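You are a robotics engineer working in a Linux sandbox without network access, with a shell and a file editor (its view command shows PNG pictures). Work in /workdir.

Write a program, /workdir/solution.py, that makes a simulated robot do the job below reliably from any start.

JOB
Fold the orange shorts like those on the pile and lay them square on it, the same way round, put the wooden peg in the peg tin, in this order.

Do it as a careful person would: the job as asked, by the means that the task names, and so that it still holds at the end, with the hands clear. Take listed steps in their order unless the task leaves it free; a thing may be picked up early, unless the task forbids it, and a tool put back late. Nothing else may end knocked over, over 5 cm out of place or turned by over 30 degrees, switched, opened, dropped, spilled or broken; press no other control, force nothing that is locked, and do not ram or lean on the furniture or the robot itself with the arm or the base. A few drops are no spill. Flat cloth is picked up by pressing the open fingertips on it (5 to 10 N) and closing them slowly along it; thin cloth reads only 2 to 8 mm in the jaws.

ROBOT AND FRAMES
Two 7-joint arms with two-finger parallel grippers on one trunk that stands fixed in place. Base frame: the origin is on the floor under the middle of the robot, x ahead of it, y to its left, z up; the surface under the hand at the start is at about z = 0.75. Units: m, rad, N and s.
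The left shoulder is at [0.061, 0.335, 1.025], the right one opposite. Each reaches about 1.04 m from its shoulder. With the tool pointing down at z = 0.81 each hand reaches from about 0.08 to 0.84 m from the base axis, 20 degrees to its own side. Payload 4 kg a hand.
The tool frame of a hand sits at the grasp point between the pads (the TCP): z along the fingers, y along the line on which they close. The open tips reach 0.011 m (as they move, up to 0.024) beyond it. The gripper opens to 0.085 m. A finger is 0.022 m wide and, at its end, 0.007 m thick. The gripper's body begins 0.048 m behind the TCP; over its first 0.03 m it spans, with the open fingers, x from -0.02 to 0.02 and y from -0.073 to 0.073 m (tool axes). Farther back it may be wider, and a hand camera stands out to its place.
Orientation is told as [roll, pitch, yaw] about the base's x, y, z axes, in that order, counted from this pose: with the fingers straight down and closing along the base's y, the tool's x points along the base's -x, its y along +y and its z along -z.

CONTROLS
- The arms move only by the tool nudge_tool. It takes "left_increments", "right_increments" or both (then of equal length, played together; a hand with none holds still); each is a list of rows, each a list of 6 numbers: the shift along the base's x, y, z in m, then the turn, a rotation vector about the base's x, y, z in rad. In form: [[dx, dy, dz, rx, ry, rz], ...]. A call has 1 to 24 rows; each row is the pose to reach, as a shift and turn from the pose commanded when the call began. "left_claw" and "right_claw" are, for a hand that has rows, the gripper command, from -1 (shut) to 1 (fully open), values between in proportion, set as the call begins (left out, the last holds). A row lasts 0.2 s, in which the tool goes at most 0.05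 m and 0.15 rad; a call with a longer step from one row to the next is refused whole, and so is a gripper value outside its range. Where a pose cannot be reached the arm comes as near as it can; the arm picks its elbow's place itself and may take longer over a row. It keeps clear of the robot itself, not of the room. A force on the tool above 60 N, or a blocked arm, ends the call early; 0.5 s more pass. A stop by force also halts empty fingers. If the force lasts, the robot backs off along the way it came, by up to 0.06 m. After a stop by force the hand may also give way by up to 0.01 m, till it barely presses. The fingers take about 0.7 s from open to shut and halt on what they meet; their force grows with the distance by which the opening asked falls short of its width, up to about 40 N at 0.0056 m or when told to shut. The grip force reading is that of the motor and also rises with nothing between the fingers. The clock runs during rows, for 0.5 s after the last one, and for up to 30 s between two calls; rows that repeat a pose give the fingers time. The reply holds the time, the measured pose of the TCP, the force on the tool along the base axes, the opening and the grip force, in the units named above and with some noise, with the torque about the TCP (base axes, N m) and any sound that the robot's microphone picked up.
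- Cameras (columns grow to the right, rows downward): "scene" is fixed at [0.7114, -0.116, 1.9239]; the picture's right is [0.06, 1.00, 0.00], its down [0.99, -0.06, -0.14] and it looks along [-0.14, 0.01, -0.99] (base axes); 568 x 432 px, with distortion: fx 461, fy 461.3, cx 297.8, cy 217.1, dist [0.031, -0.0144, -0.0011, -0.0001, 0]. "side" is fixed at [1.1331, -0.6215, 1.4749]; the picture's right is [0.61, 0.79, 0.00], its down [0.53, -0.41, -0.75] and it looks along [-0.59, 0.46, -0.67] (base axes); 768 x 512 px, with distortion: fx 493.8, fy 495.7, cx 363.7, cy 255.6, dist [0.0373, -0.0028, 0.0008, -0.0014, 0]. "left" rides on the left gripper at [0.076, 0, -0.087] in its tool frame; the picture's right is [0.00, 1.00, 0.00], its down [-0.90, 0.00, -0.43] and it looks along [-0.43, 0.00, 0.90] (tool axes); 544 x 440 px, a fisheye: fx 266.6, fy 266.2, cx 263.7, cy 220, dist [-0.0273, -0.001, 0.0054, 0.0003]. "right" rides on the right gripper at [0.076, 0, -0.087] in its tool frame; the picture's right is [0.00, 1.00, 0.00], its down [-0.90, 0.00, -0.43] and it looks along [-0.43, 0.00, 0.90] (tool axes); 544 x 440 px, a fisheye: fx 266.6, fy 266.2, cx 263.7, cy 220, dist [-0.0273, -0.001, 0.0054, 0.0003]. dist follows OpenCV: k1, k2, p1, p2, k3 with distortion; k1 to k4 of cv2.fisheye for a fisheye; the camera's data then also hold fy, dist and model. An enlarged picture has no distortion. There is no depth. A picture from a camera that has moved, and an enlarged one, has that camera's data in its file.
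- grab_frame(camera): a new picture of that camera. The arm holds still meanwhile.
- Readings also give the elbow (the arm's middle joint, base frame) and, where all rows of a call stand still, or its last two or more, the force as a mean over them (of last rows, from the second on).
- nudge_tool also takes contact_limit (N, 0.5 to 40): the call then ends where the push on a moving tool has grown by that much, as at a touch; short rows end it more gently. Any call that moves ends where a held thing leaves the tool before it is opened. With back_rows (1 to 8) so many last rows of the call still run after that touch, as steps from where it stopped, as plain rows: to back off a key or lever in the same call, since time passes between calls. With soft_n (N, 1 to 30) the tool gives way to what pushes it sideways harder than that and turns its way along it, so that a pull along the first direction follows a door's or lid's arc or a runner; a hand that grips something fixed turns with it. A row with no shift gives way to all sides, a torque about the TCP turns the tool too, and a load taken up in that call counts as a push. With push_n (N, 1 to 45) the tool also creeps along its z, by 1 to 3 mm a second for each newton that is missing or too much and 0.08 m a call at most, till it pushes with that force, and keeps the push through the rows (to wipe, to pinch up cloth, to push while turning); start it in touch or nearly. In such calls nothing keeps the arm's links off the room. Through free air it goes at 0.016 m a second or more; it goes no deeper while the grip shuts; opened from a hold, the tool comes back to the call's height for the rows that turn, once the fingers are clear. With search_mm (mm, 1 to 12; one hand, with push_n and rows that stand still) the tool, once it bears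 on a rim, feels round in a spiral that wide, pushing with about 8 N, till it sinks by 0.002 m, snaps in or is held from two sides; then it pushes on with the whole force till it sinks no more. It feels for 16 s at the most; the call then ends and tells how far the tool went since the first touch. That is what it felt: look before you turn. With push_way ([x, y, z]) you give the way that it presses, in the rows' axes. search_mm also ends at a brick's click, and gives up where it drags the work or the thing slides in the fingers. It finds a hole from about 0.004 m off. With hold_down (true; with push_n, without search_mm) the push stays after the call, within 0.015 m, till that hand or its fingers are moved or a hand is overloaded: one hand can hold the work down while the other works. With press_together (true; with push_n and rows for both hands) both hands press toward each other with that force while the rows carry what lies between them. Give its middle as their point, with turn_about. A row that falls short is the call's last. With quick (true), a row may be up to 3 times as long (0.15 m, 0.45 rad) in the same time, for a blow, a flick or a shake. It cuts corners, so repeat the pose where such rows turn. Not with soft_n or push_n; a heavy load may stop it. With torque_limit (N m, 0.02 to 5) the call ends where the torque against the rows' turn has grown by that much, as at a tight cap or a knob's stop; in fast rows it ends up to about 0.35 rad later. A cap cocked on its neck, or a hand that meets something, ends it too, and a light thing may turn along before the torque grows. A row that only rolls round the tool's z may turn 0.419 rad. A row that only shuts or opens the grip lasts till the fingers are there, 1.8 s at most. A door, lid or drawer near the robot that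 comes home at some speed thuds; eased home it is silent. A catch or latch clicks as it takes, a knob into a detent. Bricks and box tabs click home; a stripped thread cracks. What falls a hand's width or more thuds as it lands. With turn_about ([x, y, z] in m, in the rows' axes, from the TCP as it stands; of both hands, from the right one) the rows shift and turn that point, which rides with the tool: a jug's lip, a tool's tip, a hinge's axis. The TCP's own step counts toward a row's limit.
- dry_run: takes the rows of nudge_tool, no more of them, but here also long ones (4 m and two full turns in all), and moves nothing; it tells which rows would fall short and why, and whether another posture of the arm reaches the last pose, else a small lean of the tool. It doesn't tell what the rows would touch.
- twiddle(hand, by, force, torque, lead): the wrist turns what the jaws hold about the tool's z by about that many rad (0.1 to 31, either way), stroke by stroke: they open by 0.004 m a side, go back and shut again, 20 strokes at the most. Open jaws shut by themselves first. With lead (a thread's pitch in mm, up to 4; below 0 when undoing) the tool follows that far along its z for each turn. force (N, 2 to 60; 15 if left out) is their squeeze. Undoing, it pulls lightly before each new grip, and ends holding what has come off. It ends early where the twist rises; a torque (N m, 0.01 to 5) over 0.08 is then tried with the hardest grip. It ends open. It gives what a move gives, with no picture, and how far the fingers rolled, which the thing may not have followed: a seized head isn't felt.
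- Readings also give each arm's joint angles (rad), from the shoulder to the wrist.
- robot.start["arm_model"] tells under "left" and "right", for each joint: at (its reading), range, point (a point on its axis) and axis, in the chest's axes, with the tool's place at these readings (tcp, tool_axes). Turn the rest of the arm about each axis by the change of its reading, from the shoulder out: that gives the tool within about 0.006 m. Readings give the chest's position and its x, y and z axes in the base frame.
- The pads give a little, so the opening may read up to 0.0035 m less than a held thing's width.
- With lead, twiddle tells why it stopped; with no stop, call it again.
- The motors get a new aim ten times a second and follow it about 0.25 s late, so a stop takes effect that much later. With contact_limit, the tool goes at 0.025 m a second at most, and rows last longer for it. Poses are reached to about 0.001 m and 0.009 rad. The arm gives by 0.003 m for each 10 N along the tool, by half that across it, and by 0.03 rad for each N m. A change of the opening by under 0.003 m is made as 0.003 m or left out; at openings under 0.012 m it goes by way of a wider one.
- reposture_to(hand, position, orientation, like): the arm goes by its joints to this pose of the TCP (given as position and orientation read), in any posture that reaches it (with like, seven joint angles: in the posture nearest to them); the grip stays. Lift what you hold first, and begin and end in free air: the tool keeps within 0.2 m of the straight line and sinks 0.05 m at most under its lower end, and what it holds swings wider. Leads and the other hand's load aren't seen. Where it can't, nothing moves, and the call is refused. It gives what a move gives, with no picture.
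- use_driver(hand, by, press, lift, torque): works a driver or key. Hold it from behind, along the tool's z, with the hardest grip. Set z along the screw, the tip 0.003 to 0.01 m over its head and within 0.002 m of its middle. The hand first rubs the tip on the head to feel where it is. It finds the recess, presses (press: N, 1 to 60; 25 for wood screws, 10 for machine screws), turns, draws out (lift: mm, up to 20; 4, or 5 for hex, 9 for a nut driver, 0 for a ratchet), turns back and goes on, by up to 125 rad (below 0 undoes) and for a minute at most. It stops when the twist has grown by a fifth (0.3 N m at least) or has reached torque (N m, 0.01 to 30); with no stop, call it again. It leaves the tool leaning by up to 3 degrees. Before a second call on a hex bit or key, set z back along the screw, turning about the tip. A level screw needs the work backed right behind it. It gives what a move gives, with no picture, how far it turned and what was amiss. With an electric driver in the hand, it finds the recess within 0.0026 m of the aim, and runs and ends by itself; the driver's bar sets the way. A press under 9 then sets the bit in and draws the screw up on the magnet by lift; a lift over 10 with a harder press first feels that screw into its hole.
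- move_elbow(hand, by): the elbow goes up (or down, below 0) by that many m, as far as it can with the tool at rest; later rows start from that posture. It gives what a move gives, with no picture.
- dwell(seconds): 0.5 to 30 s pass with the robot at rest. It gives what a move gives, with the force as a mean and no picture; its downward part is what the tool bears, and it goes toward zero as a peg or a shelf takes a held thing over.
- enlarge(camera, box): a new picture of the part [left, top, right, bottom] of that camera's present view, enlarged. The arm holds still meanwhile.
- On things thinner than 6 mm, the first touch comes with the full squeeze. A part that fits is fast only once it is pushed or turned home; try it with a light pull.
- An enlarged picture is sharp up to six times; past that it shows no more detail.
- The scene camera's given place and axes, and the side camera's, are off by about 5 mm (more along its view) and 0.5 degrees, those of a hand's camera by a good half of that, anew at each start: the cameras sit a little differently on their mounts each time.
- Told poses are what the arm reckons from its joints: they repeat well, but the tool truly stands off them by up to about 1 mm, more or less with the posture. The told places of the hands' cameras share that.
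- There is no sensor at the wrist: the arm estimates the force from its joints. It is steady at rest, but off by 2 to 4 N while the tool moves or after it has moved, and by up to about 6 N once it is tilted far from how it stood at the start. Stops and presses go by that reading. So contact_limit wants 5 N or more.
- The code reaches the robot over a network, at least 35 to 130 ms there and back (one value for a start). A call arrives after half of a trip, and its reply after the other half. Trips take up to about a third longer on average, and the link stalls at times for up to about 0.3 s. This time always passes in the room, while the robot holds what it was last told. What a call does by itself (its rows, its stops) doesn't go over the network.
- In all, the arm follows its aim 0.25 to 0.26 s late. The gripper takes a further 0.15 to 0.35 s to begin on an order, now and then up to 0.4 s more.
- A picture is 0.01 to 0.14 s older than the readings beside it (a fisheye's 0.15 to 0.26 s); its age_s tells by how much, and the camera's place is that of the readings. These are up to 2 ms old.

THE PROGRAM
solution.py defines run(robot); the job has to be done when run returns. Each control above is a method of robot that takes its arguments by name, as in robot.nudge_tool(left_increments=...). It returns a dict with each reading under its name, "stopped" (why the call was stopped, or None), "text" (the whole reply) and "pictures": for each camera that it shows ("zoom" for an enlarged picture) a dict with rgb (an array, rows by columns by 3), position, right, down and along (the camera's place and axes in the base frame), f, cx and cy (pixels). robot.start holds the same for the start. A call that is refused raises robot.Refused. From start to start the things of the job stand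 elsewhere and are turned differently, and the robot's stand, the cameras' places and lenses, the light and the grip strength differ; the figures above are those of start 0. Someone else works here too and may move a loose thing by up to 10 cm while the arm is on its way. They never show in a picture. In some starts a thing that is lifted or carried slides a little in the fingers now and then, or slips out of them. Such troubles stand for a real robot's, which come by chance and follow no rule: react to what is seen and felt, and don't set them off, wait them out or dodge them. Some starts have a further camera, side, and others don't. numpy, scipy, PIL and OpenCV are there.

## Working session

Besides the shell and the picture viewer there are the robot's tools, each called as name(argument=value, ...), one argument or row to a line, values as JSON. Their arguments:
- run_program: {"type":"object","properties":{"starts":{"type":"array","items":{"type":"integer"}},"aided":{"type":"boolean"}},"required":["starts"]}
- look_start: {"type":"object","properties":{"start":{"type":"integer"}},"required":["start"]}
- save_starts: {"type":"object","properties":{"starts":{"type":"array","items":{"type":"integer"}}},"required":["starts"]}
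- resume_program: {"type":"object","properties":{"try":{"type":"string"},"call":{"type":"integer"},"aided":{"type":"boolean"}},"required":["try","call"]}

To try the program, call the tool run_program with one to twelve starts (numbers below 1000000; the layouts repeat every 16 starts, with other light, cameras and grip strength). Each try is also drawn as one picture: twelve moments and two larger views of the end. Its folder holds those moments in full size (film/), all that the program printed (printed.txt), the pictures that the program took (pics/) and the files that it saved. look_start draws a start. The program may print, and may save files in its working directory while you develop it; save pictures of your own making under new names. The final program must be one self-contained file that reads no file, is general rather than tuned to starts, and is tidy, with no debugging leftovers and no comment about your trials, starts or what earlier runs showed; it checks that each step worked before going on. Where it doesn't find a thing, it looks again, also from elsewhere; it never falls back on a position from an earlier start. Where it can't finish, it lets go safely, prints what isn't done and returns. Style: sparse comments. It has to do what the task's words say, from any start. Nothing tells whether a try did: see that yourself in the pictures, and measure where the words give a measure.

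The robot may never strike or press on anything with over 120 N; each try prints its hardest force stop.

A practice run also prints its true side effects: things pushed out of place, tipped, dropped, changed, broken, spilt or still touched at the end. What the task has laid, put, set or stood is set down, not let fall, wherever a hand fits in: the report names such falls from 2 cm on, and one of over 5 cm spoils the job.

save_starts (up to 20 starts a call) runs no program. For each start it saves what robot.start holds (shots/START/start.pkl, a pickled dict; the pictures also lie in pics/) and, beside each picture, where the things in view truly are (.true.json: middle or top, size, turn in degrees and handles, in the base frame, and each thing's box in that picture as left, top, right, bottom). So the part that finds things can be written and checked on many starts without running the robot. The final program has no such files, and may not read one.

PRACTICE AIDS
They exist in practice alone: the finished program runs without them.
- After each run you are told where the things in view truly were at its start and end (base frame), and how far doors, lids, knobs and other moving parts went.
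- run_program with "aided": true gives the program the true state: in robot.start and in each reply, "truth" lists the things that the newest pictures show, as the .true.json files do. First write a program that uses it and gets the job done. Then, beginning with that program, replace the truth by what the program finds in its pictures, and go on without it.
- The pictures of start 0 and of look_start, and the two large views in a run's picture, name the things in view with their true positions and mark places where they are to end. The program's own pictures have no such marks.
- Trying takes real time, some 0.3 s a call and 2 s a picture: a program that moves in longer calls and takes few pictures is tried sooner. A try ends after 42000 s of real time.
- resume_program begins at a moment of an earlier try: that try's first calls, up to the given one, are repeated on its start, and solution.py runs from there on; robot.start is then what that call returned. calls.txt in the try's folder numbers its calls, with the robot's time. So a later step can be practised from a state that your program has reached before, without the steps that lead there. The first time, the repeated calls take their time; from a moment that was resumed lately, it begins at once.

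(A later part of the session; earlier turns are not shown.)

```bash
cd /workdir; python3 /tmp/c33.py; sed -n 1,420p solution.py
```

```text
033_start100 green [  3.  -9. -12.  -7.] orange-green [ 4.  2.  1. -5.] vs true box [  7.  -7. -11. -12.] size diff [ -4. -19.] true corners beyond -6 waist mid [ -8. -19.]
033_start101 green [ -9. -10.   1.  -7.] orange-green [10.  2. -2. -2.] vs true box [ 1. -8. -1. -9.] size diff [  0. -17.] true corners beyond -6 waist mid [ -6. -32.]
033_start102 green [-3. -9. -6. -9.] orange-green [ 8. -7.  1.  9.] vs true box [  5. -16.  -5.  -0.] size diff [  0. -16.] true corners beyond -2 waist mid [-20.  -2.]
033_start103 green [  8. -18. -14.   2.] orange-green [ 5.  2.  7. -3.] vs true box [ 13. -16.  -7.  -1.] size diff [  6. -17.] true corners beyond -6 waist mid [-13.  -6.]
033_start104 green [ -3. -13.  -8.  -5.] orange-green [ 1.  7. 11.  2.] vs true box [-2. -6.  3. -3.] size diff [ 1. -9.] true corners beyond 3 waist mid [ -5. -11.]
033_start105 green [ -3. -14.  -2.   1.] orange-green [ 4.  4. -5. -6.] vs true box [  1. -10.  -7.  -5.] size diff [ -6. -15.] true corners beyond -13 waist mid [-19. -24.]
033_start106 green [ 3. -7. -9. -9.] orange-green [ 6. 11.  8. -9.] vs true box [  9.   4.  -1. -18.] size diff [  8. -14.] true corners beyond 1 waist mid [  1. -22.]
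033_start107 green [ -3.  -7.  -5. -11.] orange-green [  6. -10.   3.  11.] vs true box [  3. -17.  -2.  -0.] size diff [  1. -17.] true corners beyond -3 waist mid [-9. -3.]
033_start108 green [-4. -8. -2. -5.] orange-green [-5.  2.  7.  1.] vs true box [-9. -6.  5. -4.] size diff [ -4. -10.] true corners beyond 0 waist mid [ -6. -34.]
033_start109 green [ -5. -11.  -6.  -8.] orange-green [ 6.  7.  9. -2.] vs true box [  1.  -4.   3. -10.] size diff [  4. -14.] true corners beyond -0 waist mid [ -7. -15.]
033_start110 green [-2. -7. -1. -6.] orange-green [ 1.  5.  6. -5.] vs true box [ -1.  -2.   5. -11.] size diff [  4. -13.] true corners beyond -8 waist mid [ -8. -18.]
033_start113 green [ -2. -11.  -2.  -3.] orange-green [ 5. 12. -1. -1.] vs true box [ 3.  1. -3. -4.] size diff [ 0. -3.] true corners beyond 4 waist mid [-15. -13.]
green mean [-1.7 -9.8 -5.5 -6.1] [4.2 3.2 4.4 3.8]
"""Spread the orange shorts, fold them like those on the pile, lay them on it, and put the peg in the tin."""
from contextlib import suppress

import cv2
import numpy as np
from scipy.ndimage import map_coordinates
from scipy.spatial.transform import Rotation

PI = np.pi
HANDS = ("left", "right")
SIDE = {"left": 1.0, "right": -1.0}
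OTHER = {"left": "right", "right": "left"}
DOWN = np.diag([-1.0, 1.0, -1.0])
UP = np.array([0.0, 0.0, 1.0])
TABLE = 0.75
UPPER, FORE, PALM = 0.4207, 0.3144, 0.3095
LIMIT = np.array([3.054, 2.199, 3.054, 2.53, 3.054, 2.042, 3.054])
SHOULDER = {h: np.array([0.06, 0.33 * SIDE[h], 1.025]) for h in HANDS}
CAMERA = np.array([0.076, 0, -0.087])
CAMERA_AXES = np.array([[0, 1, 0], [-0.9, 0, -0.43], [-0.43, 0, 0.9]])

# The flat shorts: u runs from the waistband to the hems, v across; one half is waist, hip, hem, inseam, crotch.
HALF = np.array([[0, 0], [0, 0.187], [0.04, 0.188], [0.1, 0.224], [0.16, 0.25], [0.28, 0.277], [0.31, 0.292],
                 [0.46, 0.3], [0.465, 0.055], [0.275, 0]])
WHOLE = np.vstack([HALF[1:], HALF[-2:0:-1] * [1, -1]])
WAIST = HALF[1]
LEG_GRIP, LEG_WIPE = 0.36, 0.395
# Folded shorts: origin where the two folds meet, first axis along the lengthwise fold to the waistband.
FOLDED = np.array([[0.003, 0], [0.268, 0], [0.263, -0.188], [0.225, -0.191], [0.195, -0.21], [0.193, -0.283],
                   [0.181, -0.298], [0.03, -0.282], [-0.003, -0.265]])
PILE_TOP = TABLE + 0.032
BOX = np.array([[1, 1], [1, -1], [-1, -1], [-1, 1]])
PILE_BOX = BOX * [0.138, 0.156] + [0.132, -0.151]
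# Where the hands pinch the halved shorts for the cross fold, and where they take these points on the pile.
RIDGE = {"left": np.array([0.261, 0.03]), "right": np.array([0.264, 0.238])}
RIDGE_LAID = np.array([[0.02, -0.031], [0.016, -0.242]])
TIN, PEG = BOX * [0.05, 0.038], BOX * [0.036, 0.009]

CLIPPED = 251
RES = 0.0025
ORIGIN = np.array([0.18, -0.9])
GRID = ORIGIN + RES * np.stack(np.meshgrid(np.arange(372), np.arange(720), indexing="ij"), -1)


class Trouble(Exception):
    """A step did not go as planned."""


def rotv(v):
    return Rotation.from_rotvec(v).as_matrix()


def turn_between(a, b):
    return Rotation.from_matrix(b @ a.T).as_rotvec()


def norm(v):
    return float(np.linalg.norm(v))


def lacking(have, want):
    return np.maximum(want - have, 0) ** 2


def unit(v):
    return np.asarray(v, float) / max(norm(v), 1e-9)


def wrap(a):
    return (a + PI) % (2 * PI) - PI


def heading(v):
    return float(np.arctan2(v[1], v[0]))


def way(a):
    return np.array([np.cos(a), np.sin(a)])


def at(p, z):
    return np.array([p[0], p[1], z])


def place(pose, pts):
    """Points given in the frame pose = (x, y, angle), in the base frame."""
    c, s = way(pose[2])
    return np.asarray(pts, float) @ np.array([[c, s], [-s, c]]) + pose[:2]


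def local(pose, pts):
    c, s = way(pose[2])
    return (np.asarray(pts, float) - pose[:2]) @ np.array([[c, -s], [s, c]])


def along(line, step=0.015, closed=False):
    line = np.vstack([line, line[:1]]) if closed else np.asarray(line)
    s = np.r_[0, np.cumsum(np.linalg.norm(np.diff(line, axis=0), axis=1))]
    t = np.linspace(0, s[-1], int(s[-1] / step) + 2)
    return np.stack([np.interp(t, s, c) for c in line.T], 1)


def frame(q):
    """Axes of a tool at the pose q = (x, y, z, yaw, lean toward x, lean toward y)."""
    return rotv([q[5], -q[4], 0]) @ rotv([0, 0, q[3]]) @ DOWN


def pose(p, z, yaw=PI, lean=(0, 0)):
    return np.r_[p[0], p[1], z, yaw, lean]


def raised(q, dz):
    return q + [0, 0, dz, 0, 0, 0]


def shifted(q, xy):
    return q + np.r_[xy[:2], 0, 0, 0, 0]


def natural_yaw(hand, p):
    return PI + heading(np.asarray(p)[:2] - SHOULDER[hand][:2])


def over(p, height, yaw=PI):
    """The pose from which a hand's camera has p, height below it, in the clear part of its view."""
    return pose(np.asarray(p)[:2] + 0.067 * way(yaw), TABLE + height - 0.095, yaw, -0.1 * way(yaw))


def parked(hand):
    return pose((0.45, 0.55 * SIDE[hand]), 1.12)


def tip_length(gap):
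    return float(np.sqrt(0.0572 ** 2 - (gap / 2 - 0.006) ** 2) - 0.0329)


def zyz(m):
    return (np.arctan2(m[:, 1, 2], m[:, 0, 2]), np.arccos(np.clip(m[:, 2, 2], -1, 1)),
            np.arctan2(m[:, 2, 1], -m[:, 2, 0]))


def wrist(q):
    return q[:3] - PALM * frame(q)[:, 2]


def posture(hand, goal):
    """Room left to the joint limits, joint angles and elbow of an arm whose tool is at goal."""
    s, r = SIDE[hand], frame(goal)
    w = wrist(goal) - SHOULDER[hand]
    slack = (UPPER + FORE - 0.008 - norm(w)) * 8
    d = np.clip(norm(w), 0.12, UPPER + FORE - 0.002)
    u = unit(w)
    q4 = np.arccos((d * d - UPPER ** 2 - FORE ** 2) / (2 * UPPER * FORE))
    a = np.arccos((d * d + UPPER ** 2 - FORE ** 2) / (2 * UPPER * d))
    up = unit(np.array([-0.3, 0, 1]) - u * (u @ [-0.3, 0, 1]))
    psi = np.linspace(-1.2, 1.2, 25)
    e = np.cos(psi)[:, None] * up + np.sin(psi)[:, None] * np.cross(u, up)
    z = np.cos(a) * u + np.sin(a) * e
    y = np.cross(e, u)
    upper = np.stack([np.cross(y, z), y, z], 2)
    a1, q2, a3 = zyz(upper)
    a5, q6, a7 = zyz((upper @ rotv([0, q4, 0])).transpose(0, 2, 1) @ r @ np.diag([-1.0, -1, 1]))
    q = np.stack([-s * a1, q2, s * a3, q4 + 0 * q2, s * a5, q6, s * a7], 1)
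    flip = q.copy()
    flip[:, 4], flip[:, 5], flip[:, 6] = wrap(q[:, 4] + PI), -q6, wrap(q[:, 6] + PI)
    q = np.where((np.abs(q[:, 4]) > 2.2)[:, None], flip, q)
    room = np.minimum((LIMIT - np.abs(q)).min(1), slack)
    k = np.argmax(np.minimum(room, 0.4) - 0.1 * psi ** 2)
    return room[k], q[k], SHOULDER[hand] + UPPER * z[k]


def room_at(hand, q):
    beyond = norm(wrist(q) - SHOULDER[hand]) - UPPER - FORE
    return -0.064 - 8 * beyond if beyond > 0 else posture(hand, q)[0]


def ease(hand, q):
    """q, leant toward or away from the shoulder by as little as makes it reachable."""
    out = q[:2] - SHOULDER[hand][:2]
    leans = np.arange(0, 1.6, 0.06) if norm(wrist(q) - SHOULDER[hand]) > 0.33 else -np.arange(0, 0.9, 0.06)
    best = None
    for a in leans:
        leant = q + np.r_[0, 0, 0, 0, a * unit(out)]
        room = room_at(hand, leant)
        if room >= 0.09:
            return leant
        if best is None or room > best[0]:
            best = room, leant
    return best[1]


def arm_gap(poses):
    """Least distance between the middle lines of the two arms."""
    a, b = (along([SHOULDER[h], posture(h, q)[2], wrist(q), q[:3]], 0.03) for h, q in poses.items())
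    return np.linalg.norm(a[:, None] - b, axis=2).min()


def apart(poses):
    """The poses, eased, with the tools leant by as little as keeps the two arms clear of each other."""
    poses = {h: ease(h, q) for h, q in poses.items()}
    while len(poses) == 2 and arm_gap(poses) < 0.18:
        leant = [(h, q + np.r_[0, 0, 0, 0, 0.1 * way(a)]) for h, q in poses.items() for a in np.arange(8) * PI / 4]
        best = max(({**poses, h: q} for h, q in leant if room_at(h, q) > 0.07), key=arm_gap, default=poses)
        if arm_gap(best) < arm_gap(poses) + 0.004:
            break
        poses = best
    return poses


def touching(p, z, yaw, lean, gap):
    """The pose whose fingertips, level and gap apart, touch the height z around p."""
    reach, side = tip_length(gap), np.sign(lean)
    back = reach * np.sin(lean) - 0.005 * side * min(1.0, abs(lean) / 0.3)
    return pose(p - back * way(yaw), z + reach * np.cos(lean) + 0.011 * abs(np.sin(lean)), yaw, lean * way(yaw))


def roomiest(spots, yaws, z, gaps):
    """Poses for both hands to touch their spots, leant so that the arms are clear of each other."""
    options = []
    for h in HANDS:
        poses = [touching(spots[h], z, yaws[h], lean, gaps[h]) for lean in np.arange(-0.9, 0.91, 0.1)]
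        options.append([q for q in poses if min(room_at(h, q), room_at(h, raised(q, 0.03))) > 0.09])
    pairs = [dict(left=a, right=b) for a in options[0] for b in options[1]]
    if not pairs:
        raise Trouble("the cloth is out of reach")
    return max(pairs, key=lambda g: min(arm_gap(g), 0.2) - 0.04 * sum(norm(q[4:]) ** 2 for q in g.values()))


def least_lean(hand, p, z, yaw, gap, most=0.7):
    side = np.sign(way(yaw) @ (p - SHOULDER[hand][:2]))
    for lean in np.arange(0, most + 0.01, 0.05):
        q = touching(p, z, yaw, side * lean, gap)
        if room_at(hand, raised(q, 0.04)) > 0.09 and room_at(hand, q) > 0.09:
            return q
    return None


class Picture:
    def __init__(self, pic):
        self.rgb = np.asarray(pic["rgb"])
        self.p = np.array(pic["position"], float)
        self.r = np.array([pic["right"], pic["down"], pic["along"]], float)
        self.f = np.array([pic["f"], pic.get("fy", pic["f"])], float)
        self.c = np.array([pic["cx"], pic["cy"]], float)

    def flat(self, xy=GRID, z=TABLE):
        """The picture laid on the heights z, and where it shows them rather than the fingers."""
        v = ((np.dstack([xy, np.full(xy.shape[:2], z)]) - self.p) @ self.r.T).astype(np.float32)
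        tan = v[..., :2] / np.maximum(v[..., 2:], 1e-3)
        uv = (tan * self.f + self.c).astype(np.float32)
        step = np.linalg.norm(xy[0, 1] - xy[0, 0]) * self.f[0] / (self.p[2] - np.min(z))
        rgb = cv2.GaussianBlur(self.rgb, (0, 0), 0.35 * step) if step > 1.5 else self.rgb
        rgb = cv2.remap(rgb, uv[..., 0], uv[..., 1], cv2.INTER_LINEAR)
        inside = ((uv > 1) & (uv < np.array(self.rgb.shape[1::-1]) - 2)).all(-1)
        across, down = np.abs(tan[..., 0]), tan[..., 1]
        fingers = (down > 0.7) | (down > 0.12) & (across > 0.27) & (across < 0.45 + 1.1 * down)
        return rgb, inside & ~fingers


def grow(mask, n):
    return cv2.dilate(mask.astype(np.uint8), cv2.getStructuringElement(cv2.MORPH_ELLIPSE, (2 * n + 1,) * 2)) > 0


def shrink(mask, n):
    return ~grow(~mask, n)


def area_of(mask):
    return mask.sum() * RES ** 2


def blobs(mask):
    n, labels, stats, _ = cv2.connectedComponentsWithStats(mask.astype(np.uint8))
    return [labels == k + 1 for k in np.argsort(-stats[1:, 4])[:12]]


def solid(mask):
    """The largest blob, with its small holes filled."""
    if not mask.any():
        return mask
    mask = blobs(mask)[0]
    for hole in blobs(~mask)[1:]:
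        if area_of(hole) < 0.001:
            mask |= hole
    return mask


def tint(rgb):
    """Colour against that of the wood, the brightest thing on the table: log red/green and log green/blue."""
    light = np.log(cv2.GaussianBlur(rgb.astype(np.float32), (0, 0), 0.6) + 4)
    rg, gb = light[..., 0] - light[..., 1], light[..., 1] - light[..., 2]
    shown = rgb[::4, ::4][rgb[::4, ::4, 1] > 30]
    bright = np.minimum(np.percentile(shown, 80, axis=0) if len(shown) else 255, [255, 200, 0])
    wood = (rgb >= 0.82 * bright).all(-1) & ~grow(rgb[..., 0] > CLIPPED, 1) & (gb > 0.22) & (rg > 0.03)
    if wood.sum() < 200:
        return rg - 0.2, gb - 0.38
    wood &= rg < np.percentile(rg[wood], 30) + 0.12
    return rg - np.median(rg[wood]), gb - np.median(gb[wood])


def is_orange(rgb):
    rg, gb = tint(rgb)
    least = np.where(rgb[..., 0] > CLIPPED, 0.045, 0.11)
    return (rg - 0.6 * gb > least) & (rg > least - 0.02) & (gb > -0.14) & (rgb[..., 0] > 35)


def is_green(rgb):
    rg, gb = tint(rgb)
    return (rg < -0.16) & (gb > -0.2) & (rgb[..., 1] > 30) & (rgb[..., 0] < 225)


def is_blue(rgb):
    rg, gb = tint(rgb)
    return (rg + gb < -0.8) & (rgb[..., 2] > 40)


def agreed(views, test):
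    """Where the colour test holds in every view that shows the place."""
    yes, no = np.zeros((2,) + GRID.shape[:2], bool)
    for rgb, valid in views:
        mask = test(rgb)
        yes |= mask & valid
        no |= ~mask & valid
    return grow(shrink(yes & ~no, 1), 1)


def cell(pts):
    return (np.asarray(pts) - ORIGIN) / RES


def paint(outline):
    mask = np.zeros(GRID.shape[:2], np.uint8)
    return cv2.fillPoly(mask, [np.round(cell(outline)[:, ::-1] * 16).astype(np.int32)], 1, shift=4) > 0


def distance(mask):
    """Signed distance to the mask's edge in m, below 0 inside it."""
    inner, outer = (cv2.distanceTransform(m.astype(np.uint8), cv2.DIST_L2, 5) for m in (mask, ~mask))
    return RES * np.where(mask, 0.5 - inner, outer - 0.5)


def sample(field, pts):
    return map_coordinates(field, np.moveaxis(cell(pts), -1, 0), order=1, mode="nearest")


def placed(poses, pts):
    c, s = np.cos(poses[:, 2:]), np.sin(poses[:, 2:])
    return np.stack([poses[:, :1] + c * pts[:, 0] - s * pts[:, 1], poses[:, 1:2] + s * pts[:, 0] + c * pts[:, 1]], -1)


def fit(dist, edge, poses, inner=None, scale=0.01):
    """The pose that best lays the edge points on a blob's edge (and the inner ones inside it), and its misfit, 0 to 1."""
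    poses = np.array(poses, float)
    pts = edge if inner is None else np.vstack([edge, inner])
    free = np.arange(len(pts)) >= len(edge)
    slopes = np.gradient(cv2.GaussianBlur(dist, (0, 0), 1.5), RES)
    for s in np.geomspace(4 * scale, scale, 14):
        p = placed(poses, pts)
        r = sample(dist, p)
        gx, gy = (sample(g, p) for g in slopes)
        arm = p - poses[:, None, :2]
        jac = np.stack([gx, gy, gy * arm[..., 0] - gx * arm[..., 1]], -1)
        w = np.where(free & (r < 0), 0, 1 / (1 + (r / s) ** 2) ** 2)
        normal = np.einsum("npi,np,npj->nij", jac, w, jac) + np.diag([0.05, 0.05, 0.005])
        poses -= np.linalg.solve(normal, np.einsum("npi,np->ni", jac, w * r)[..., None])[..., 0]
    r = sample(dist, placed(poses, pts))
    r = np.where(free, np.maximum(r, 0), r)
    misfit = (r * r / (r * r + scale * scale)).sum(1) / len(edge)
    k = np.argmin(misfit)
    return np.r_[poses[k, :2], wrap(poses[k, 2])], float(misfit[k])


def fit_shape(mask, shape, angles=np.arange(0, 2 * PI, PI / 12)):
    edge = along(shape, closed=True)
    middle = GRID[mask].mean(0)
    poses = [np.r_[middle - place(np.array([0, 0, a]), edge.mean(0)), a] for a in angles]
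    return fit(distance(mask), edge, poses)


def strays(mask, outline):
    """How far the blob falls short of the outline at the worst, and how far it sticks out of it."""
    return float(sample(distance(mask), along(outline, 0.01, closed=True)).max()), float(distance(paint(outline))[mask].max())


class Tip:
    """A corner of the cloth's outline; cover is the share of a disc around it that the cloth fills."""

    def __init__(self, p, inward, cover):
        self.p, self.inward, self.cover = p, inward, cover


def tips(mask, radius=0.04):
    n = int(radius / RES)
    i, j = np.mgrid[-n:n + 1, -n:n + 1]
    disc = (i * i + j * j <= n * n).astype(np.float32)
    disc /= disc.sum()
    rim = max(cv2.findContours(mask.astype(np.uint8), cv2.RETR_EXTERNAL, cv2.CHAIN_APPROX_NONE)[0], key=len)[:, 0]
    rim = rim[:, 1], rim[:, 0]
    cover, di, dj = (cv2.filter2D(mask.astype(np.float32), -1, disc * np.float32(w))[rim] for w in (1, i, j))
    found = []
    for k in np.argsort(cover):
        if cover[k] > 0.47:
            break
        if all(norm(GRID[rim][k] - t.p) > radius for t in found):
            found.append(Tip(GRID[rim][k], unit([di[k], dj[k]]), float(cover[k])))
    return found


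class Cloth:
    """The outline of the shorts on the table, from one or two views."""

    def __init__(self, views, within=None):
        seen = [is_orange(rgb) & valid for rgb, valid in views]
        anywhere = np.any(seen, 0) if within is None else np.any(seen, 0) & within
        dists = [distance(solid(grow(shrink(anywhere & (own | ~valid), 1), 1))) for own, (_, valid) in zip(seen, views)]
        self.dist = np.maximum(np.mean(dists, 0), np.max(dists, 0) - 0.002)
        self.mask = solid(self.dist < 0)
        self.area = area_of(self.mask)
        if self.area < 0.01:
            raise Trouble("the shorts are not in view")
```

View /tmp/p.png

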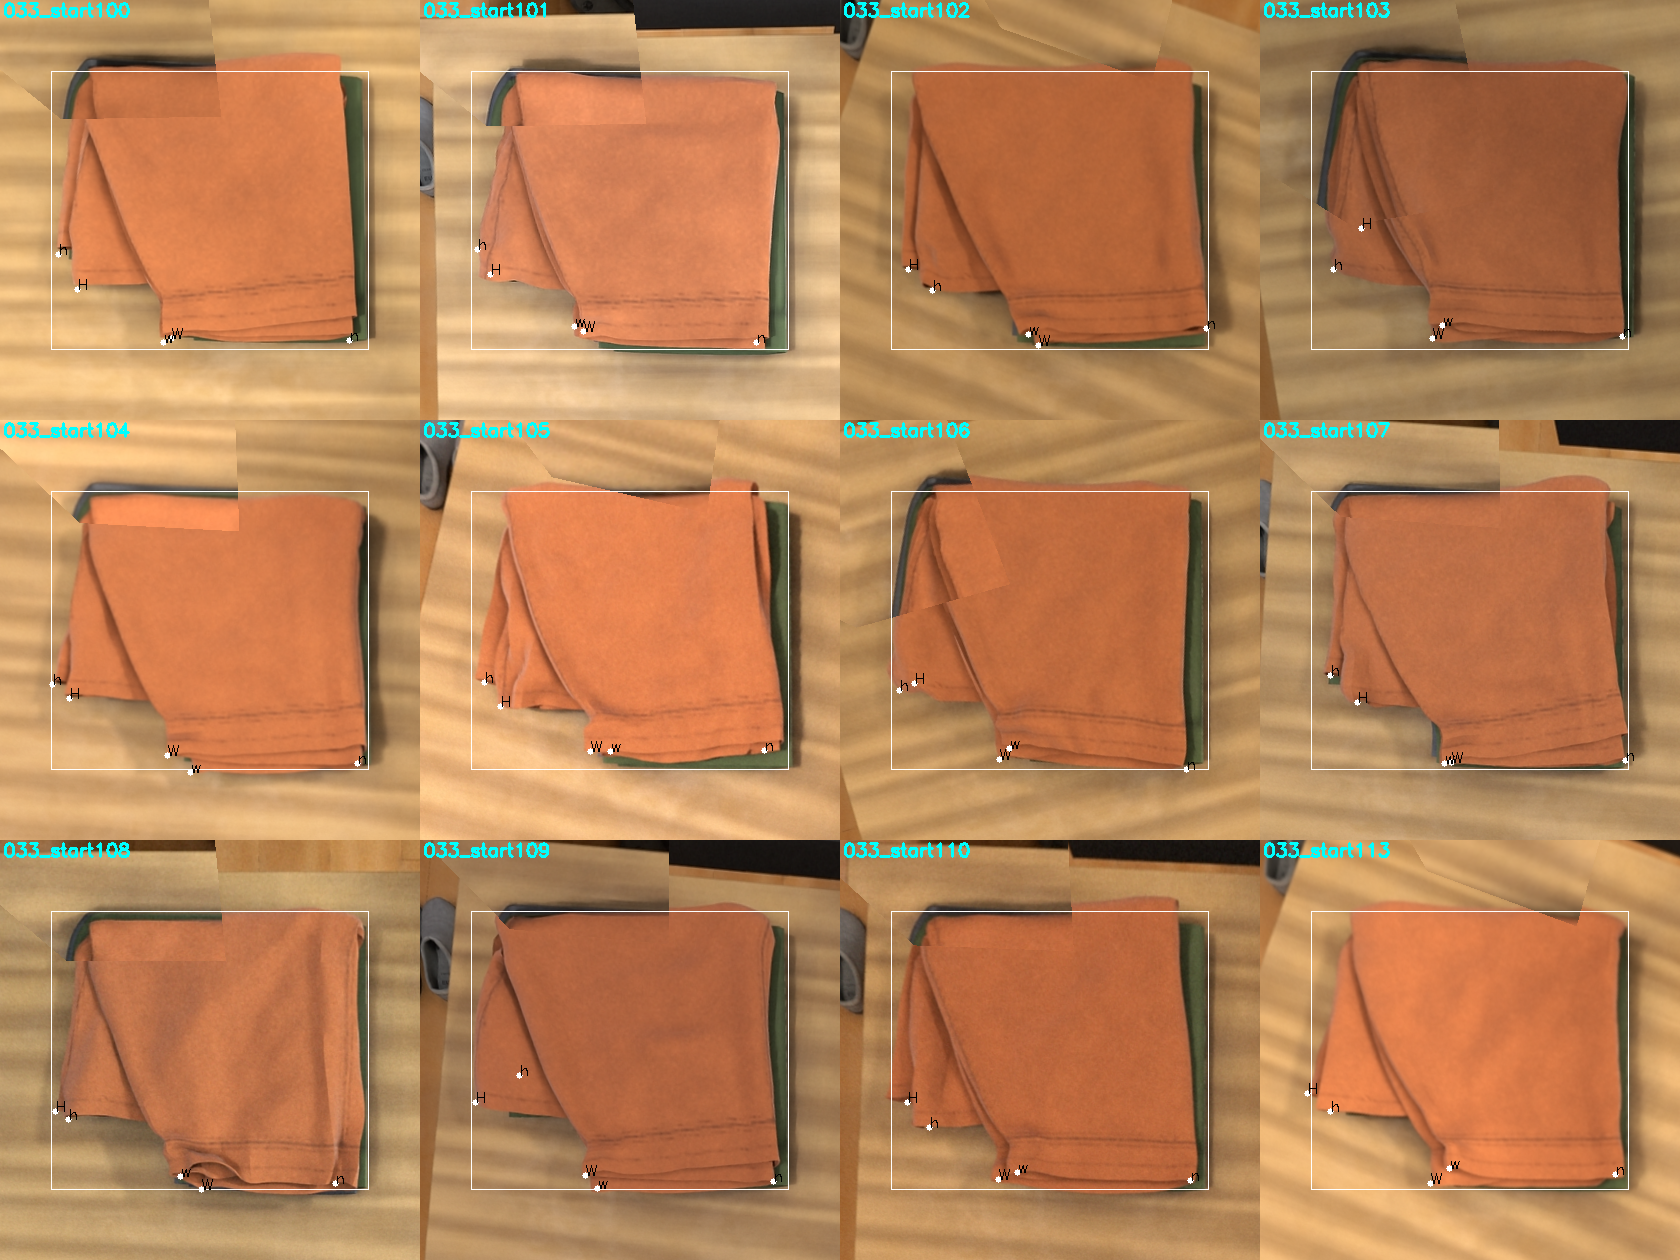

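```bash
cd /workdir; sed -n 420,785p solution.py
```

```text
            raise Trouble("the shorts are not in view")
        self.rim = GRID[self.mask & ~shrink(self.mask, 1)]
        self.middle = GRID[self.mask].mean(0)
        self.tips = tips(self.mask)

    def corner(self, near, outward, radius=0.06):
        """The point of the outline around near that juts out farthest."""
        gaps = np.linalg.norm(self.rim - near, axis=1)
        rim = self.rim[gaps <= max(radius, gaps.min())]
        return Tip(rim[np.argmax(rim @ outward)], -outward, 0.25)

    def waist(self, near):
        """The pose of the waistband, if it lies along the outline near that pose, and the misfit."""
        starts = [near + [dx, dy, da] for dx in (0, 0.08) for dy in (-0.04, 0, 0.04) for da in (-0.15, 0.15)]
        edge = along([[0.16, 0.232], WAIST, WAIST * [1, -1], [0.16, -0.232]])
        inner = [[u, v] for u in (0.06, 0.14, 0.22) for v in (-0.16, -0.08, 0, 0.08, 0.16)] + [[0.3, -0.2], [0.3, 0.2]]
        return fit(self.dist, edge, starts, np.array(inner), 0.014)

    def between_legs(self, lie):
        """The bare table between the legs, from the crotch on, as rows of u, middle and width."""
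        across = np.arange(-0.14, 0.14, 0.002)
        rows = []
        for u in np.arange(0.22, 0.52, 0.005):
            bare = sample(self.dist, place(lie, np.c_[np.full(len(across), u), across])) > 0
            if not bare.any():
                rows = []
                continue
            runs = np.cumsum(~bare)
            nearest = np.argmin(np.where(bare, np.abs(across - (rows[-1][1] if rows else 0)), 1))
            run = across[bare & (runs == runs[nearest])]
            if run[0] == across[0] or run[-1] == across[-1]:
                break
            rows.append((u, run.mean(), run[-1] - run[0] + 0.002))
        return np.reshape(rows, (-1, 3))

    def slit(self, lie, u, near):
        """Middle and width of the gap between the legs at u, looked for around near."""
        across = near + np.arange(-0.08, 0.08, 0.002)
        bare = across[sample(self.dist, place(lie, np.c_[np.full(len(across), u), across])) > 0]
        return bare.mean() if len(bare) else near, 0.002 * len(bare)


def box_of(pts):
    """Middle, length, width and direction of the tightest rectangle around the points."""
    middle, (a, b), angle = cv2.minAreaRect(np.float32(pts * 1000))
    return np.array(middle) / 1000, max(a, b) / 1000, min(a, b) / 1000, np.radians(angle) + (PI / 2 if a < b else 0)


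def patch(middle, half, res):
    steps = np.arange(-half, half, res)
    return middle[:2] + np.stack(np.meshgrid(steps, steps, indexing="ij"), -1)


def shift_between(a, b, most=25):
    """By how many cells the detail of picture a has moved in picture b; None if that is unclear."""
    a, b = (np.log(rgb[..., 1].astype(np.float32) + 10) for rgb in (a, b))
    a, b = (cv2.GaussianBlur(v, (0, 0), 1) - cv2.GaussianBlur(v, (0, 0), 3) for v in (a, b))
    match = cv2.matchTemplate(b, a[most:-most, most:-most], cv2.TM_CCOEFF_NORMED)
    peak = np.array(np.unravel_index(np.argmax(match), match.shape))
    rivals = match.copy()
    rivals[max(peak[0] - 4, 0):peak[0] + 5, max(peak[1] - 4, 0):peak[1] + 5] = 0
    return peak - most if match.max() > max(0.3, rivals.max() + 0.03) else None


def peg_shapes(picture, middle, half):
    """Peg-sized spots of sharp detail on the soft grain of the wood: (score, middle, direction)."""
    xy = patch(middle, half, 0.001)
    rgb, valid = picture.flat(xy, TABLE + 0.007)
    valid &= ~grow(shrink(is_orange(rgb) | is_blue(rgb) | is_green(rgb), 4), 14)
    light = np.log(rgb[..., 1].astype(np.float32) + 10)
    sharp = np.abs(cv2.GaussianBlur(light, (0, 0), 0.8) - cv2.GaussianBlur(light, (0, 0), 2.0))
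    sharp = cv2.GaussianBlur(sharp, (0, 0), 2.0) * shrink(valid, 6)
    if not sharp.any():
        return []
    floor = np.median(sharp[sharp > 0])
    found = []
    for blob in blobs(shrink(grow(sharp > 3 * floor, 3), 3)):
        core = blob & (sharp > 0.4 * np.percentile(sharp[blob], 95))
        centre, length, width, angle = box_of(xy[core])
        score = float(sharp[core].mean() / floor)
        if score > 13 and 0.055 < length < 0.1 and 0.008 < width < 0.04:
            found.append((score, centre, angle))
    return found


def tin_in(picture, xy=GRID):
    rgb, valid = picture.flat(xy, TABLE + 0.028)
    for blob in blobs(grow(is_blue(rgb) & valid & (xy[..., 0] > 0.22), 1)):
        middle, length, width, angle = box_of(xy[blob])
        if 0.085 < length < 0.125 and 0.06 < width < 0.1:
            return np.r_[middle, angle]
    return None


def peg_in(picture, tin):
    """The pose of the peg if it shows against the tin, and whether it lies within its walls."""
    xy = patch(tin, 0.07, 0.001)
    rgb, _ = picture.flat(xy, TABLE + 0.02)
    rg, gb = tint(rgb)
    room = (TIN[0] - np.abs(local(tin, xy))).min(-1)
    wood = grow(shrink((rg + gb > -0.52) & (room > 0.001), 2), 2)
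    for blob in blobs(wood):
        middle, length, width, angle = box_of(xy[blob])
        if length > 0.04 and room[blob].max() > 0.015:
            return np.r_[middle, angle], length > 0.055 and room[blob].min() > 0.003
    return None, False


class Rig:
    """The arms, grippers and hand cameras."""

    def __init__(self, robot):
        self.robot = robot
        self.last = robot.start
        self.camera_off = {h: np.zeros(2) for h in HANDS}

    def call(self, control, **args):
        try:
            return getattr(self.robot, control)(**args)
        except self.robot.Refused as refusal:
            raise Trouble(str(refusal)) from None

    def place(self, h):
        return np.array(self.last[h + "_position"], float)

    def axes(self, h):
        return Rotation.from_euler("xyz", self.last[h + "_orientation"]).as_matrix() @ DOWN

    def pose(self, h):
        p, r = self.place(h), self.axes(h)
        lean = unit(r[:2, 2]) * np.arccos(np.clip(-r[2, 2], -1, 1))
        upright = rotv([-lean[1], lean[0], 0]) @ r @ DOWN
        middle = natural_yaw(h, p)
        return np.r_[p, middle + wrap(heading(upright[:, 0]) - middle), lean]

    def width(self, h):
        return self.last[h + "_gripper_width"]

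    def rows(self, h, path):
        p0, r0 = self.place(h), self.axes(h)
        p, r, rows = p0, r0, []
        for q in path:
            shift, turn = q[:3] - p, turn_between(r, frame(q))
            p = p + shift * min(1.0, 0.049 / max(norm(shift), 1e-9))
            r = rotv(turn * min(1.0, 0.147 / max(norm(turn), 1e-9))) @ r
            rows.append([float(v) for v in np.r_[p - p0, turn_between(r0, r)]])
        return rows

    def play(self, paths, gaps=None, **options):
        """Runs the paths, a pose a row; gaps are the openings to set as they begin."""
        count = len(next(iter(paths.values())))
        calls = -(-count // 24)
        for k in range(calls):
            part = {h: path[k * count // calls:(k + 1) * count // calls] for h, path in paths.items()}
            args = {h + "_increments": self.rows(h, path) for h, path in part.items()}
            if gaps and k == 0:
                args.update({h + "_claw": float(np.clip(g / 0.0425 - 1, -1, 1)) for h, g in gaps.items()})
            self.last = self.call("nudge_tool", **args, **options)
            if self.last["stopped"]:
                if "contact_limit" in options and "left the tool" not in self.last["stopped"]:
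                    return True
                raise Trouble(self.last["stopped"])
            if not options and any(norm(self.place(h) - path[-1][:3]) > 0.03 for h, path in part.items()):
                raise Trouble("a hand fell short")
        return False

    def go(self, goals, speed=0.045, gaps=None, rest=0, **options):
        """Moves through the poses, leaning the tools where reach asks for it. True if a touch ended it."""
        ways = {h: np.atleast_2d(g) for h, g in goals.items()}
        paths = {h: [] for h in ways}
        start = {h: self.pose(h) for h in HANDS}
        now = {h: start[h] for h in ways}
        for k in range(len(next(iter(ways.values())))):
            n = 1 + int(max(max(norm(w[k, :3] - now[h][:3]) / 0.1, abs(w[k, 3] - now[h][3]) / 0.5) for h, w in ways.items()))
            knots = [{h: now[h] + t * (w[k] - now[h]) for h, w in ways.items()} for t in np.arange(1, n + 1) / n]
            knots = [now] + [{h: ease(h, q) for h, q in poses.items()} if options else apart(poses) for poses in knots]
            if min(arm_gap({**start, **poses}) for poses in knots[1:]) < min(0.1, arm_gap(start) - 0.01):
                raise Trouble("the arms would meet")
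            knots = {h: np.array([poses[h] for poses in knots]) for h in ways}
            effort = np.max([[max(norm(b[:3] - a[:3]) / speed, norm(turn_between(frame(a), frame(b))) / 0.135, 1e-3)
                              for a, b in zip(q, q[1:])] for q in knots.values()], axis=0)
            marks = np.r_[0, np.cumsum(effort)]
            steps = np.linspace(0, marks[-1], int(np.ceil(marks[-1] - 0.05)) + 1 + (marks[-1] <= 0.05))[1:]
            for h, q in knots.items():
                paths[h] += list(np.stack([np.interp(steps, marks, c) for c in q.T], 1))
                now[h] = q[-1]
        return self.play({h: path + [now[h]] * rest for h, path in paths.items()}, gaps, **options)

    def stay(self, gaps, rows=1, **options):
        self.play({h: [self.pose(h)] * rows for h in gaps}, gaps, **options)

    def repose(self, h, q):
        self.last = self.call(
            "reposture_to", hand=h, position=[float(v) for v in q[:3]], like=[float(v) for v in posture(h, q)[1]],
            orientation=[float(v) for v in Rotation.from_matrix(frame(q) @ DOWN).as_euler("xyz")])

    def zoom(self, h, pts=None, margin=0.03, z=TABLE):
        """An enlarged picture of the points on the table, or of all that the hand's camera has ahead of it."""
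        lens = self.robot.start["pictures"][h]
        rays = np.array([[-0.675, -0.75], [0.675, 0.225]])
        if pts is not None:
            pts = np.atleast_2d(pts)[:, :2]
            pts = np.vstack([pts + margin * way(a) for a in np.arange(8) * PI / 4])
            v = ((np.c_[pts, np.full(len(pts), z)] - self.place(h)) @ self.axes(h) - CAMERA) @ CAMERA_AXES.T
            off = np.linalg.norm(v[:, :2], axis=1, keepdims=True) + 1e-9
            angle = np.arctan2(off, v[:, 2:])
            rays = v[:, :2] / off * angle * (1 - 0.027 * angle ** 2)
        uv, size = lens["f"] * rays + [lens["cx"], lens["cy"]], np.array(np.shape(lens["rgb"])[1::-1])
        low = np.clip(uv.min(0), 0, size - 44)
        box = np.r_[low, np.clip(uv.max(0), low + 40, size - 1)]
        reply = self.call("enlarge", camera=h, box=[int(b) for b in box])
        picture = Picture(reply["pictures"]["zoom"])
        picture.p[:2] -= place(np.r_[0, 0, self.pose(h)[3]], self.camera_off[h])
        return picture

    def align_cameras(self, spots):
        """Views a spot with each hand turned either way: the shift between the views tells how its camera is off."""
        views, turns = {h: [] for h in spots}, {h: [] for h in spots}
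        for turn in (-1.3, 1.3):
            self.go({h: over(p, 0.5, natural_yaw(h, p) + turn) for h, p in spots.items()})
            for h, p in spots.items():
                views[h].append(self.zoom(h, p, 0.21).flat(patch(p, 0.145, 0.001), TABLE + 0.01)[0])
                turns[h].append(rotv(self.pose(h)[3] * UP)[:2, :2])
        for h in spots:
            shift = shift_between(*views[h])
            if shift is not None:
                self.camera_off[h] += np.linalg.solve(turns[h][1] - turns[h][0], 0.001 * shift)


class Job:
    def __init__(self, robot):
        self.rig = Rig(robot)
        self.pile = self.tin = self.peg = None
        self.site = self.half_site = None
        self.pile_dist = self.twist = None
        self.moves, self.left_at, self.missed, self.slits = ["none"], [], [], []
        self.packets = 0

    # Looking

    def look_at_cloth(self):
        rig = self.rig
        for y in 0.4 * self.site[1] + np.array([0, -0.25, 0.25]):
            poses = {h: pose((0.53, y + 0.14 * SIDE[h]), 1.26, PI, (0.27, 0)) for h in HANDS}
            rig.go(poses, gaps=dict.fromkeys(HANDS, 0.085))
            if self.unwind():
                rig.go(poses)
            wide = [rig.zoom(h) for h in HANDS]
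            views = [p.flat() for p in wide]
            if area_of(agreed(views, is_orange)) > 0.01:
                break
        self.follow_tin(wide[0])
        rough = Cloth(views)
        pictures = [rig.zoom(h, rough.rim[::5], 0.04) for h in HANDS]
        cloth = Cloth([self.top_view(p) for p in pictures], grow(rough.mask, 20))
        if self.pile_moved([p.flat(z=PILE_TOP) for p in wide], 0.02):
            with suppress(Trouble):
                self.find_pile()
                self.choose_sites()
        return cloth

    def top_view(self, picture):
        """The picture laid on the table and the pile, but for the strip that the pile hides."""
        on_pile = self.pile_dist < 0
        rgb, valid = picture.flat(z=np.where(on_pile, PILE_TOP + 0.008, TABLE + 0.003))
        passing = GRID + (picture.p[:2] - GRID) * (PILE_TOP + 0.018 - TABLE) / (picture.p[2] - TABLE)
        return rgb, valid & (on_pile | (sample(self.pile_dist, passing) > 0))

    def viewpoints(self, h, near, height):
        """Takes the hand to places to look from: first over the thing's last place, then over the table at large."""
        spots = [] if near is None else [(np.asarray(near)[:2], height)]
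        spots += [(np.array([x, y * SIDE[h]]), 0.55) for x, y in ((0.47, 0.35), (0.72, 0.35), (0.6, 0.0), (0.42, 0.5))]
        for spot, z in spots:
            self.rig.go({h: over(spot, z), OTHER[h]: parked(OTHER[h])}, gaps=dict.fromkeys(HANDS, 0.085))
            yield spot

    def find_pile(self):
        self.unwind()
        for _ in self.viewpoints("right", None if self.pile is None else place(self.pile, FOLDED).mean(0), 0.5):
            green = solid(agreed([self.rig.zoom("right").flat(z=PILE_TOP)], is_green) & (GRID[..., 0] > 0.22))
            if not 0.03 < area_of(green) < 0.1:
                continue
            found, misfit = fit_shape(green, FOLDED)
            if misfit < 0.3:
                self.pile = found
                self.pile_dist = distance(paint(place(found, PILE_BOX))) - 0.004
                return
        raise Trouble("the pile is not in view")

    def pile_moved(self, views, margin):
        """Whether green shows beyond the margin around the place where the pile was found."""
        return area_of(agreed(views, is_green) & (self.pile_dist > margin) & (self.pile_dist < margin + 0.025)) > 0.001

    def find_tin(self):
        for spot in self.viewpoints("left", self.tin, 0.35):
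            found = tin_in(self.rig.zoom("left"))
            if found is not None:
                picture = self.rig.zoom("left", found[:2], 0.09)
                found = tin_in(picture, patch(found, 0.09, 0.001))
            if found is not None:
                self.tin = found
                return picture
        raise Trouble("the tin is not in view")

    def find_peg(self):
        for spot in self.viewpoints("left", self.peg, 0.4):
            close = self.peg is not None and norm(spot - self.peg[:2]) < 1e-6
            spots = [spot] if close else [spot + [0.05, dy] for dy in (-0.1, 0.1)]
            found = [f for p in spots for f in peg_shapes(self.rig.zoom("left", p, 0.18), p, 0.18)]
            if found:
                self.peg = np.hstack(max(found, key=lambda f: f[0])[1:])
                return
        raise Trouble("the peg is not in view")

    def follow_tin(self, picture):
        found = tin_in(picture)
        if found is not None and (self.tin is None or norm(found[:2] - self.tin[:2]) > 0.03):
            self.tin = found
            self.choose_sites()

    def survey(self):
        self.park()
        self.find_pile()
        for find in (self.find_peg, self.find_tin):
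            with suppress(Trouble):
                find()
        marks = dict(left=(0.5, 0.3) if self.peg is None else self.peg[:2], right=place(self.pile, [0.22, -0.1]))
        self.rig.align_cameras({h: np.array([np.clip(p[0], 0.5, 0.62), p[1]]) for h, p in marks.items()})
        self.choose_sites()

    def crowding(self, poses, shape, weights):
        """How badly the shape, at each of the poses, crowds the pile, the tin and the peg."""
        area = paint(shape + [0.5, 0])
        inner = GRID[::10, ::10][area[::10, ::10]] - [0.5, 0]
        pts = placed(poses, np.vstack([along(shape, 0.03, closed=True), inner]))
        cost = weights[0] * lacking(sample(self.pile_dist, pts).min(1), 0.025)
        for thing, outline, margin, weight in ((self.tin, TIN, 0.04, weights[1]), (self.peg, PEG, 0.025, weights[2])):
            if thing is not None:
                cost += weight * lacking(sample(distance(paint(place(thing, outline))), pts).min(1), margin)
        return cost + 8 * lacking(pts[..., 0].min(1), 0.31) + 8 * lacking(0.94, pts[..., 0].max(1))

    def choose_sites(self):
        """Where to spread the shorts, waistband near, and where to lay them halved, waistband to the left."""
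        def grid(xs, ys, angles):
            return np.array([(x, y, a) for x in np.arange(*xs, 0.015) for y in np.arange(*ys, 0.015)
                             for a in np.radians(np.arange(*angles, 5))])

        def reach(poses, p, h):
            return np.linalg.norm(placed(poses, np.array([p]))[:, 0] - SHOULDER[h][:2], axis=1)

        poses = grid((0.31, 0.48), (-0.15, 0.2), (-20, 11))
        far = reach(poses, (0.43, 0), "right")
        cost = self.crowding(poses, WHOLE, (0.5, 6, 0.1)) + 0.01 * poses[:, 2] ** 2
        cost += 0.1 * lacking(0.74, far) + 5 * lacking(0.85, far)
        self.site = poses[np.argmin(cost)]
        poses = grid((0.42, 0.86), (0.05, 0.55), (-140, -84))
        far = reach(poses, (0.272, 0.25), "right")
        cost = self.crowding(poses, HALF, (2, 6, 1)) + 0.002 * (poses[:, 2] + 2.1) ** 2
        cost += 0.3 * lacking(0.7, far) + 2 * lacking(0.8, far) + 2 * lacking(0.95, reach(poses, (0.02, 0.38), "left"))
        xs = placed(poses, np.array([[0.4, 0.4], [0.44, 0.05]]))[..., 0]
        cost += 2 * lacking(0.96, xs[:, 0]) + 0.05 * lacking(xs[:, 1], 0.42)
        self.half_site = poses[np.argmin(cost)]

    # Taking and leaving cloth

    def park(self):
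```

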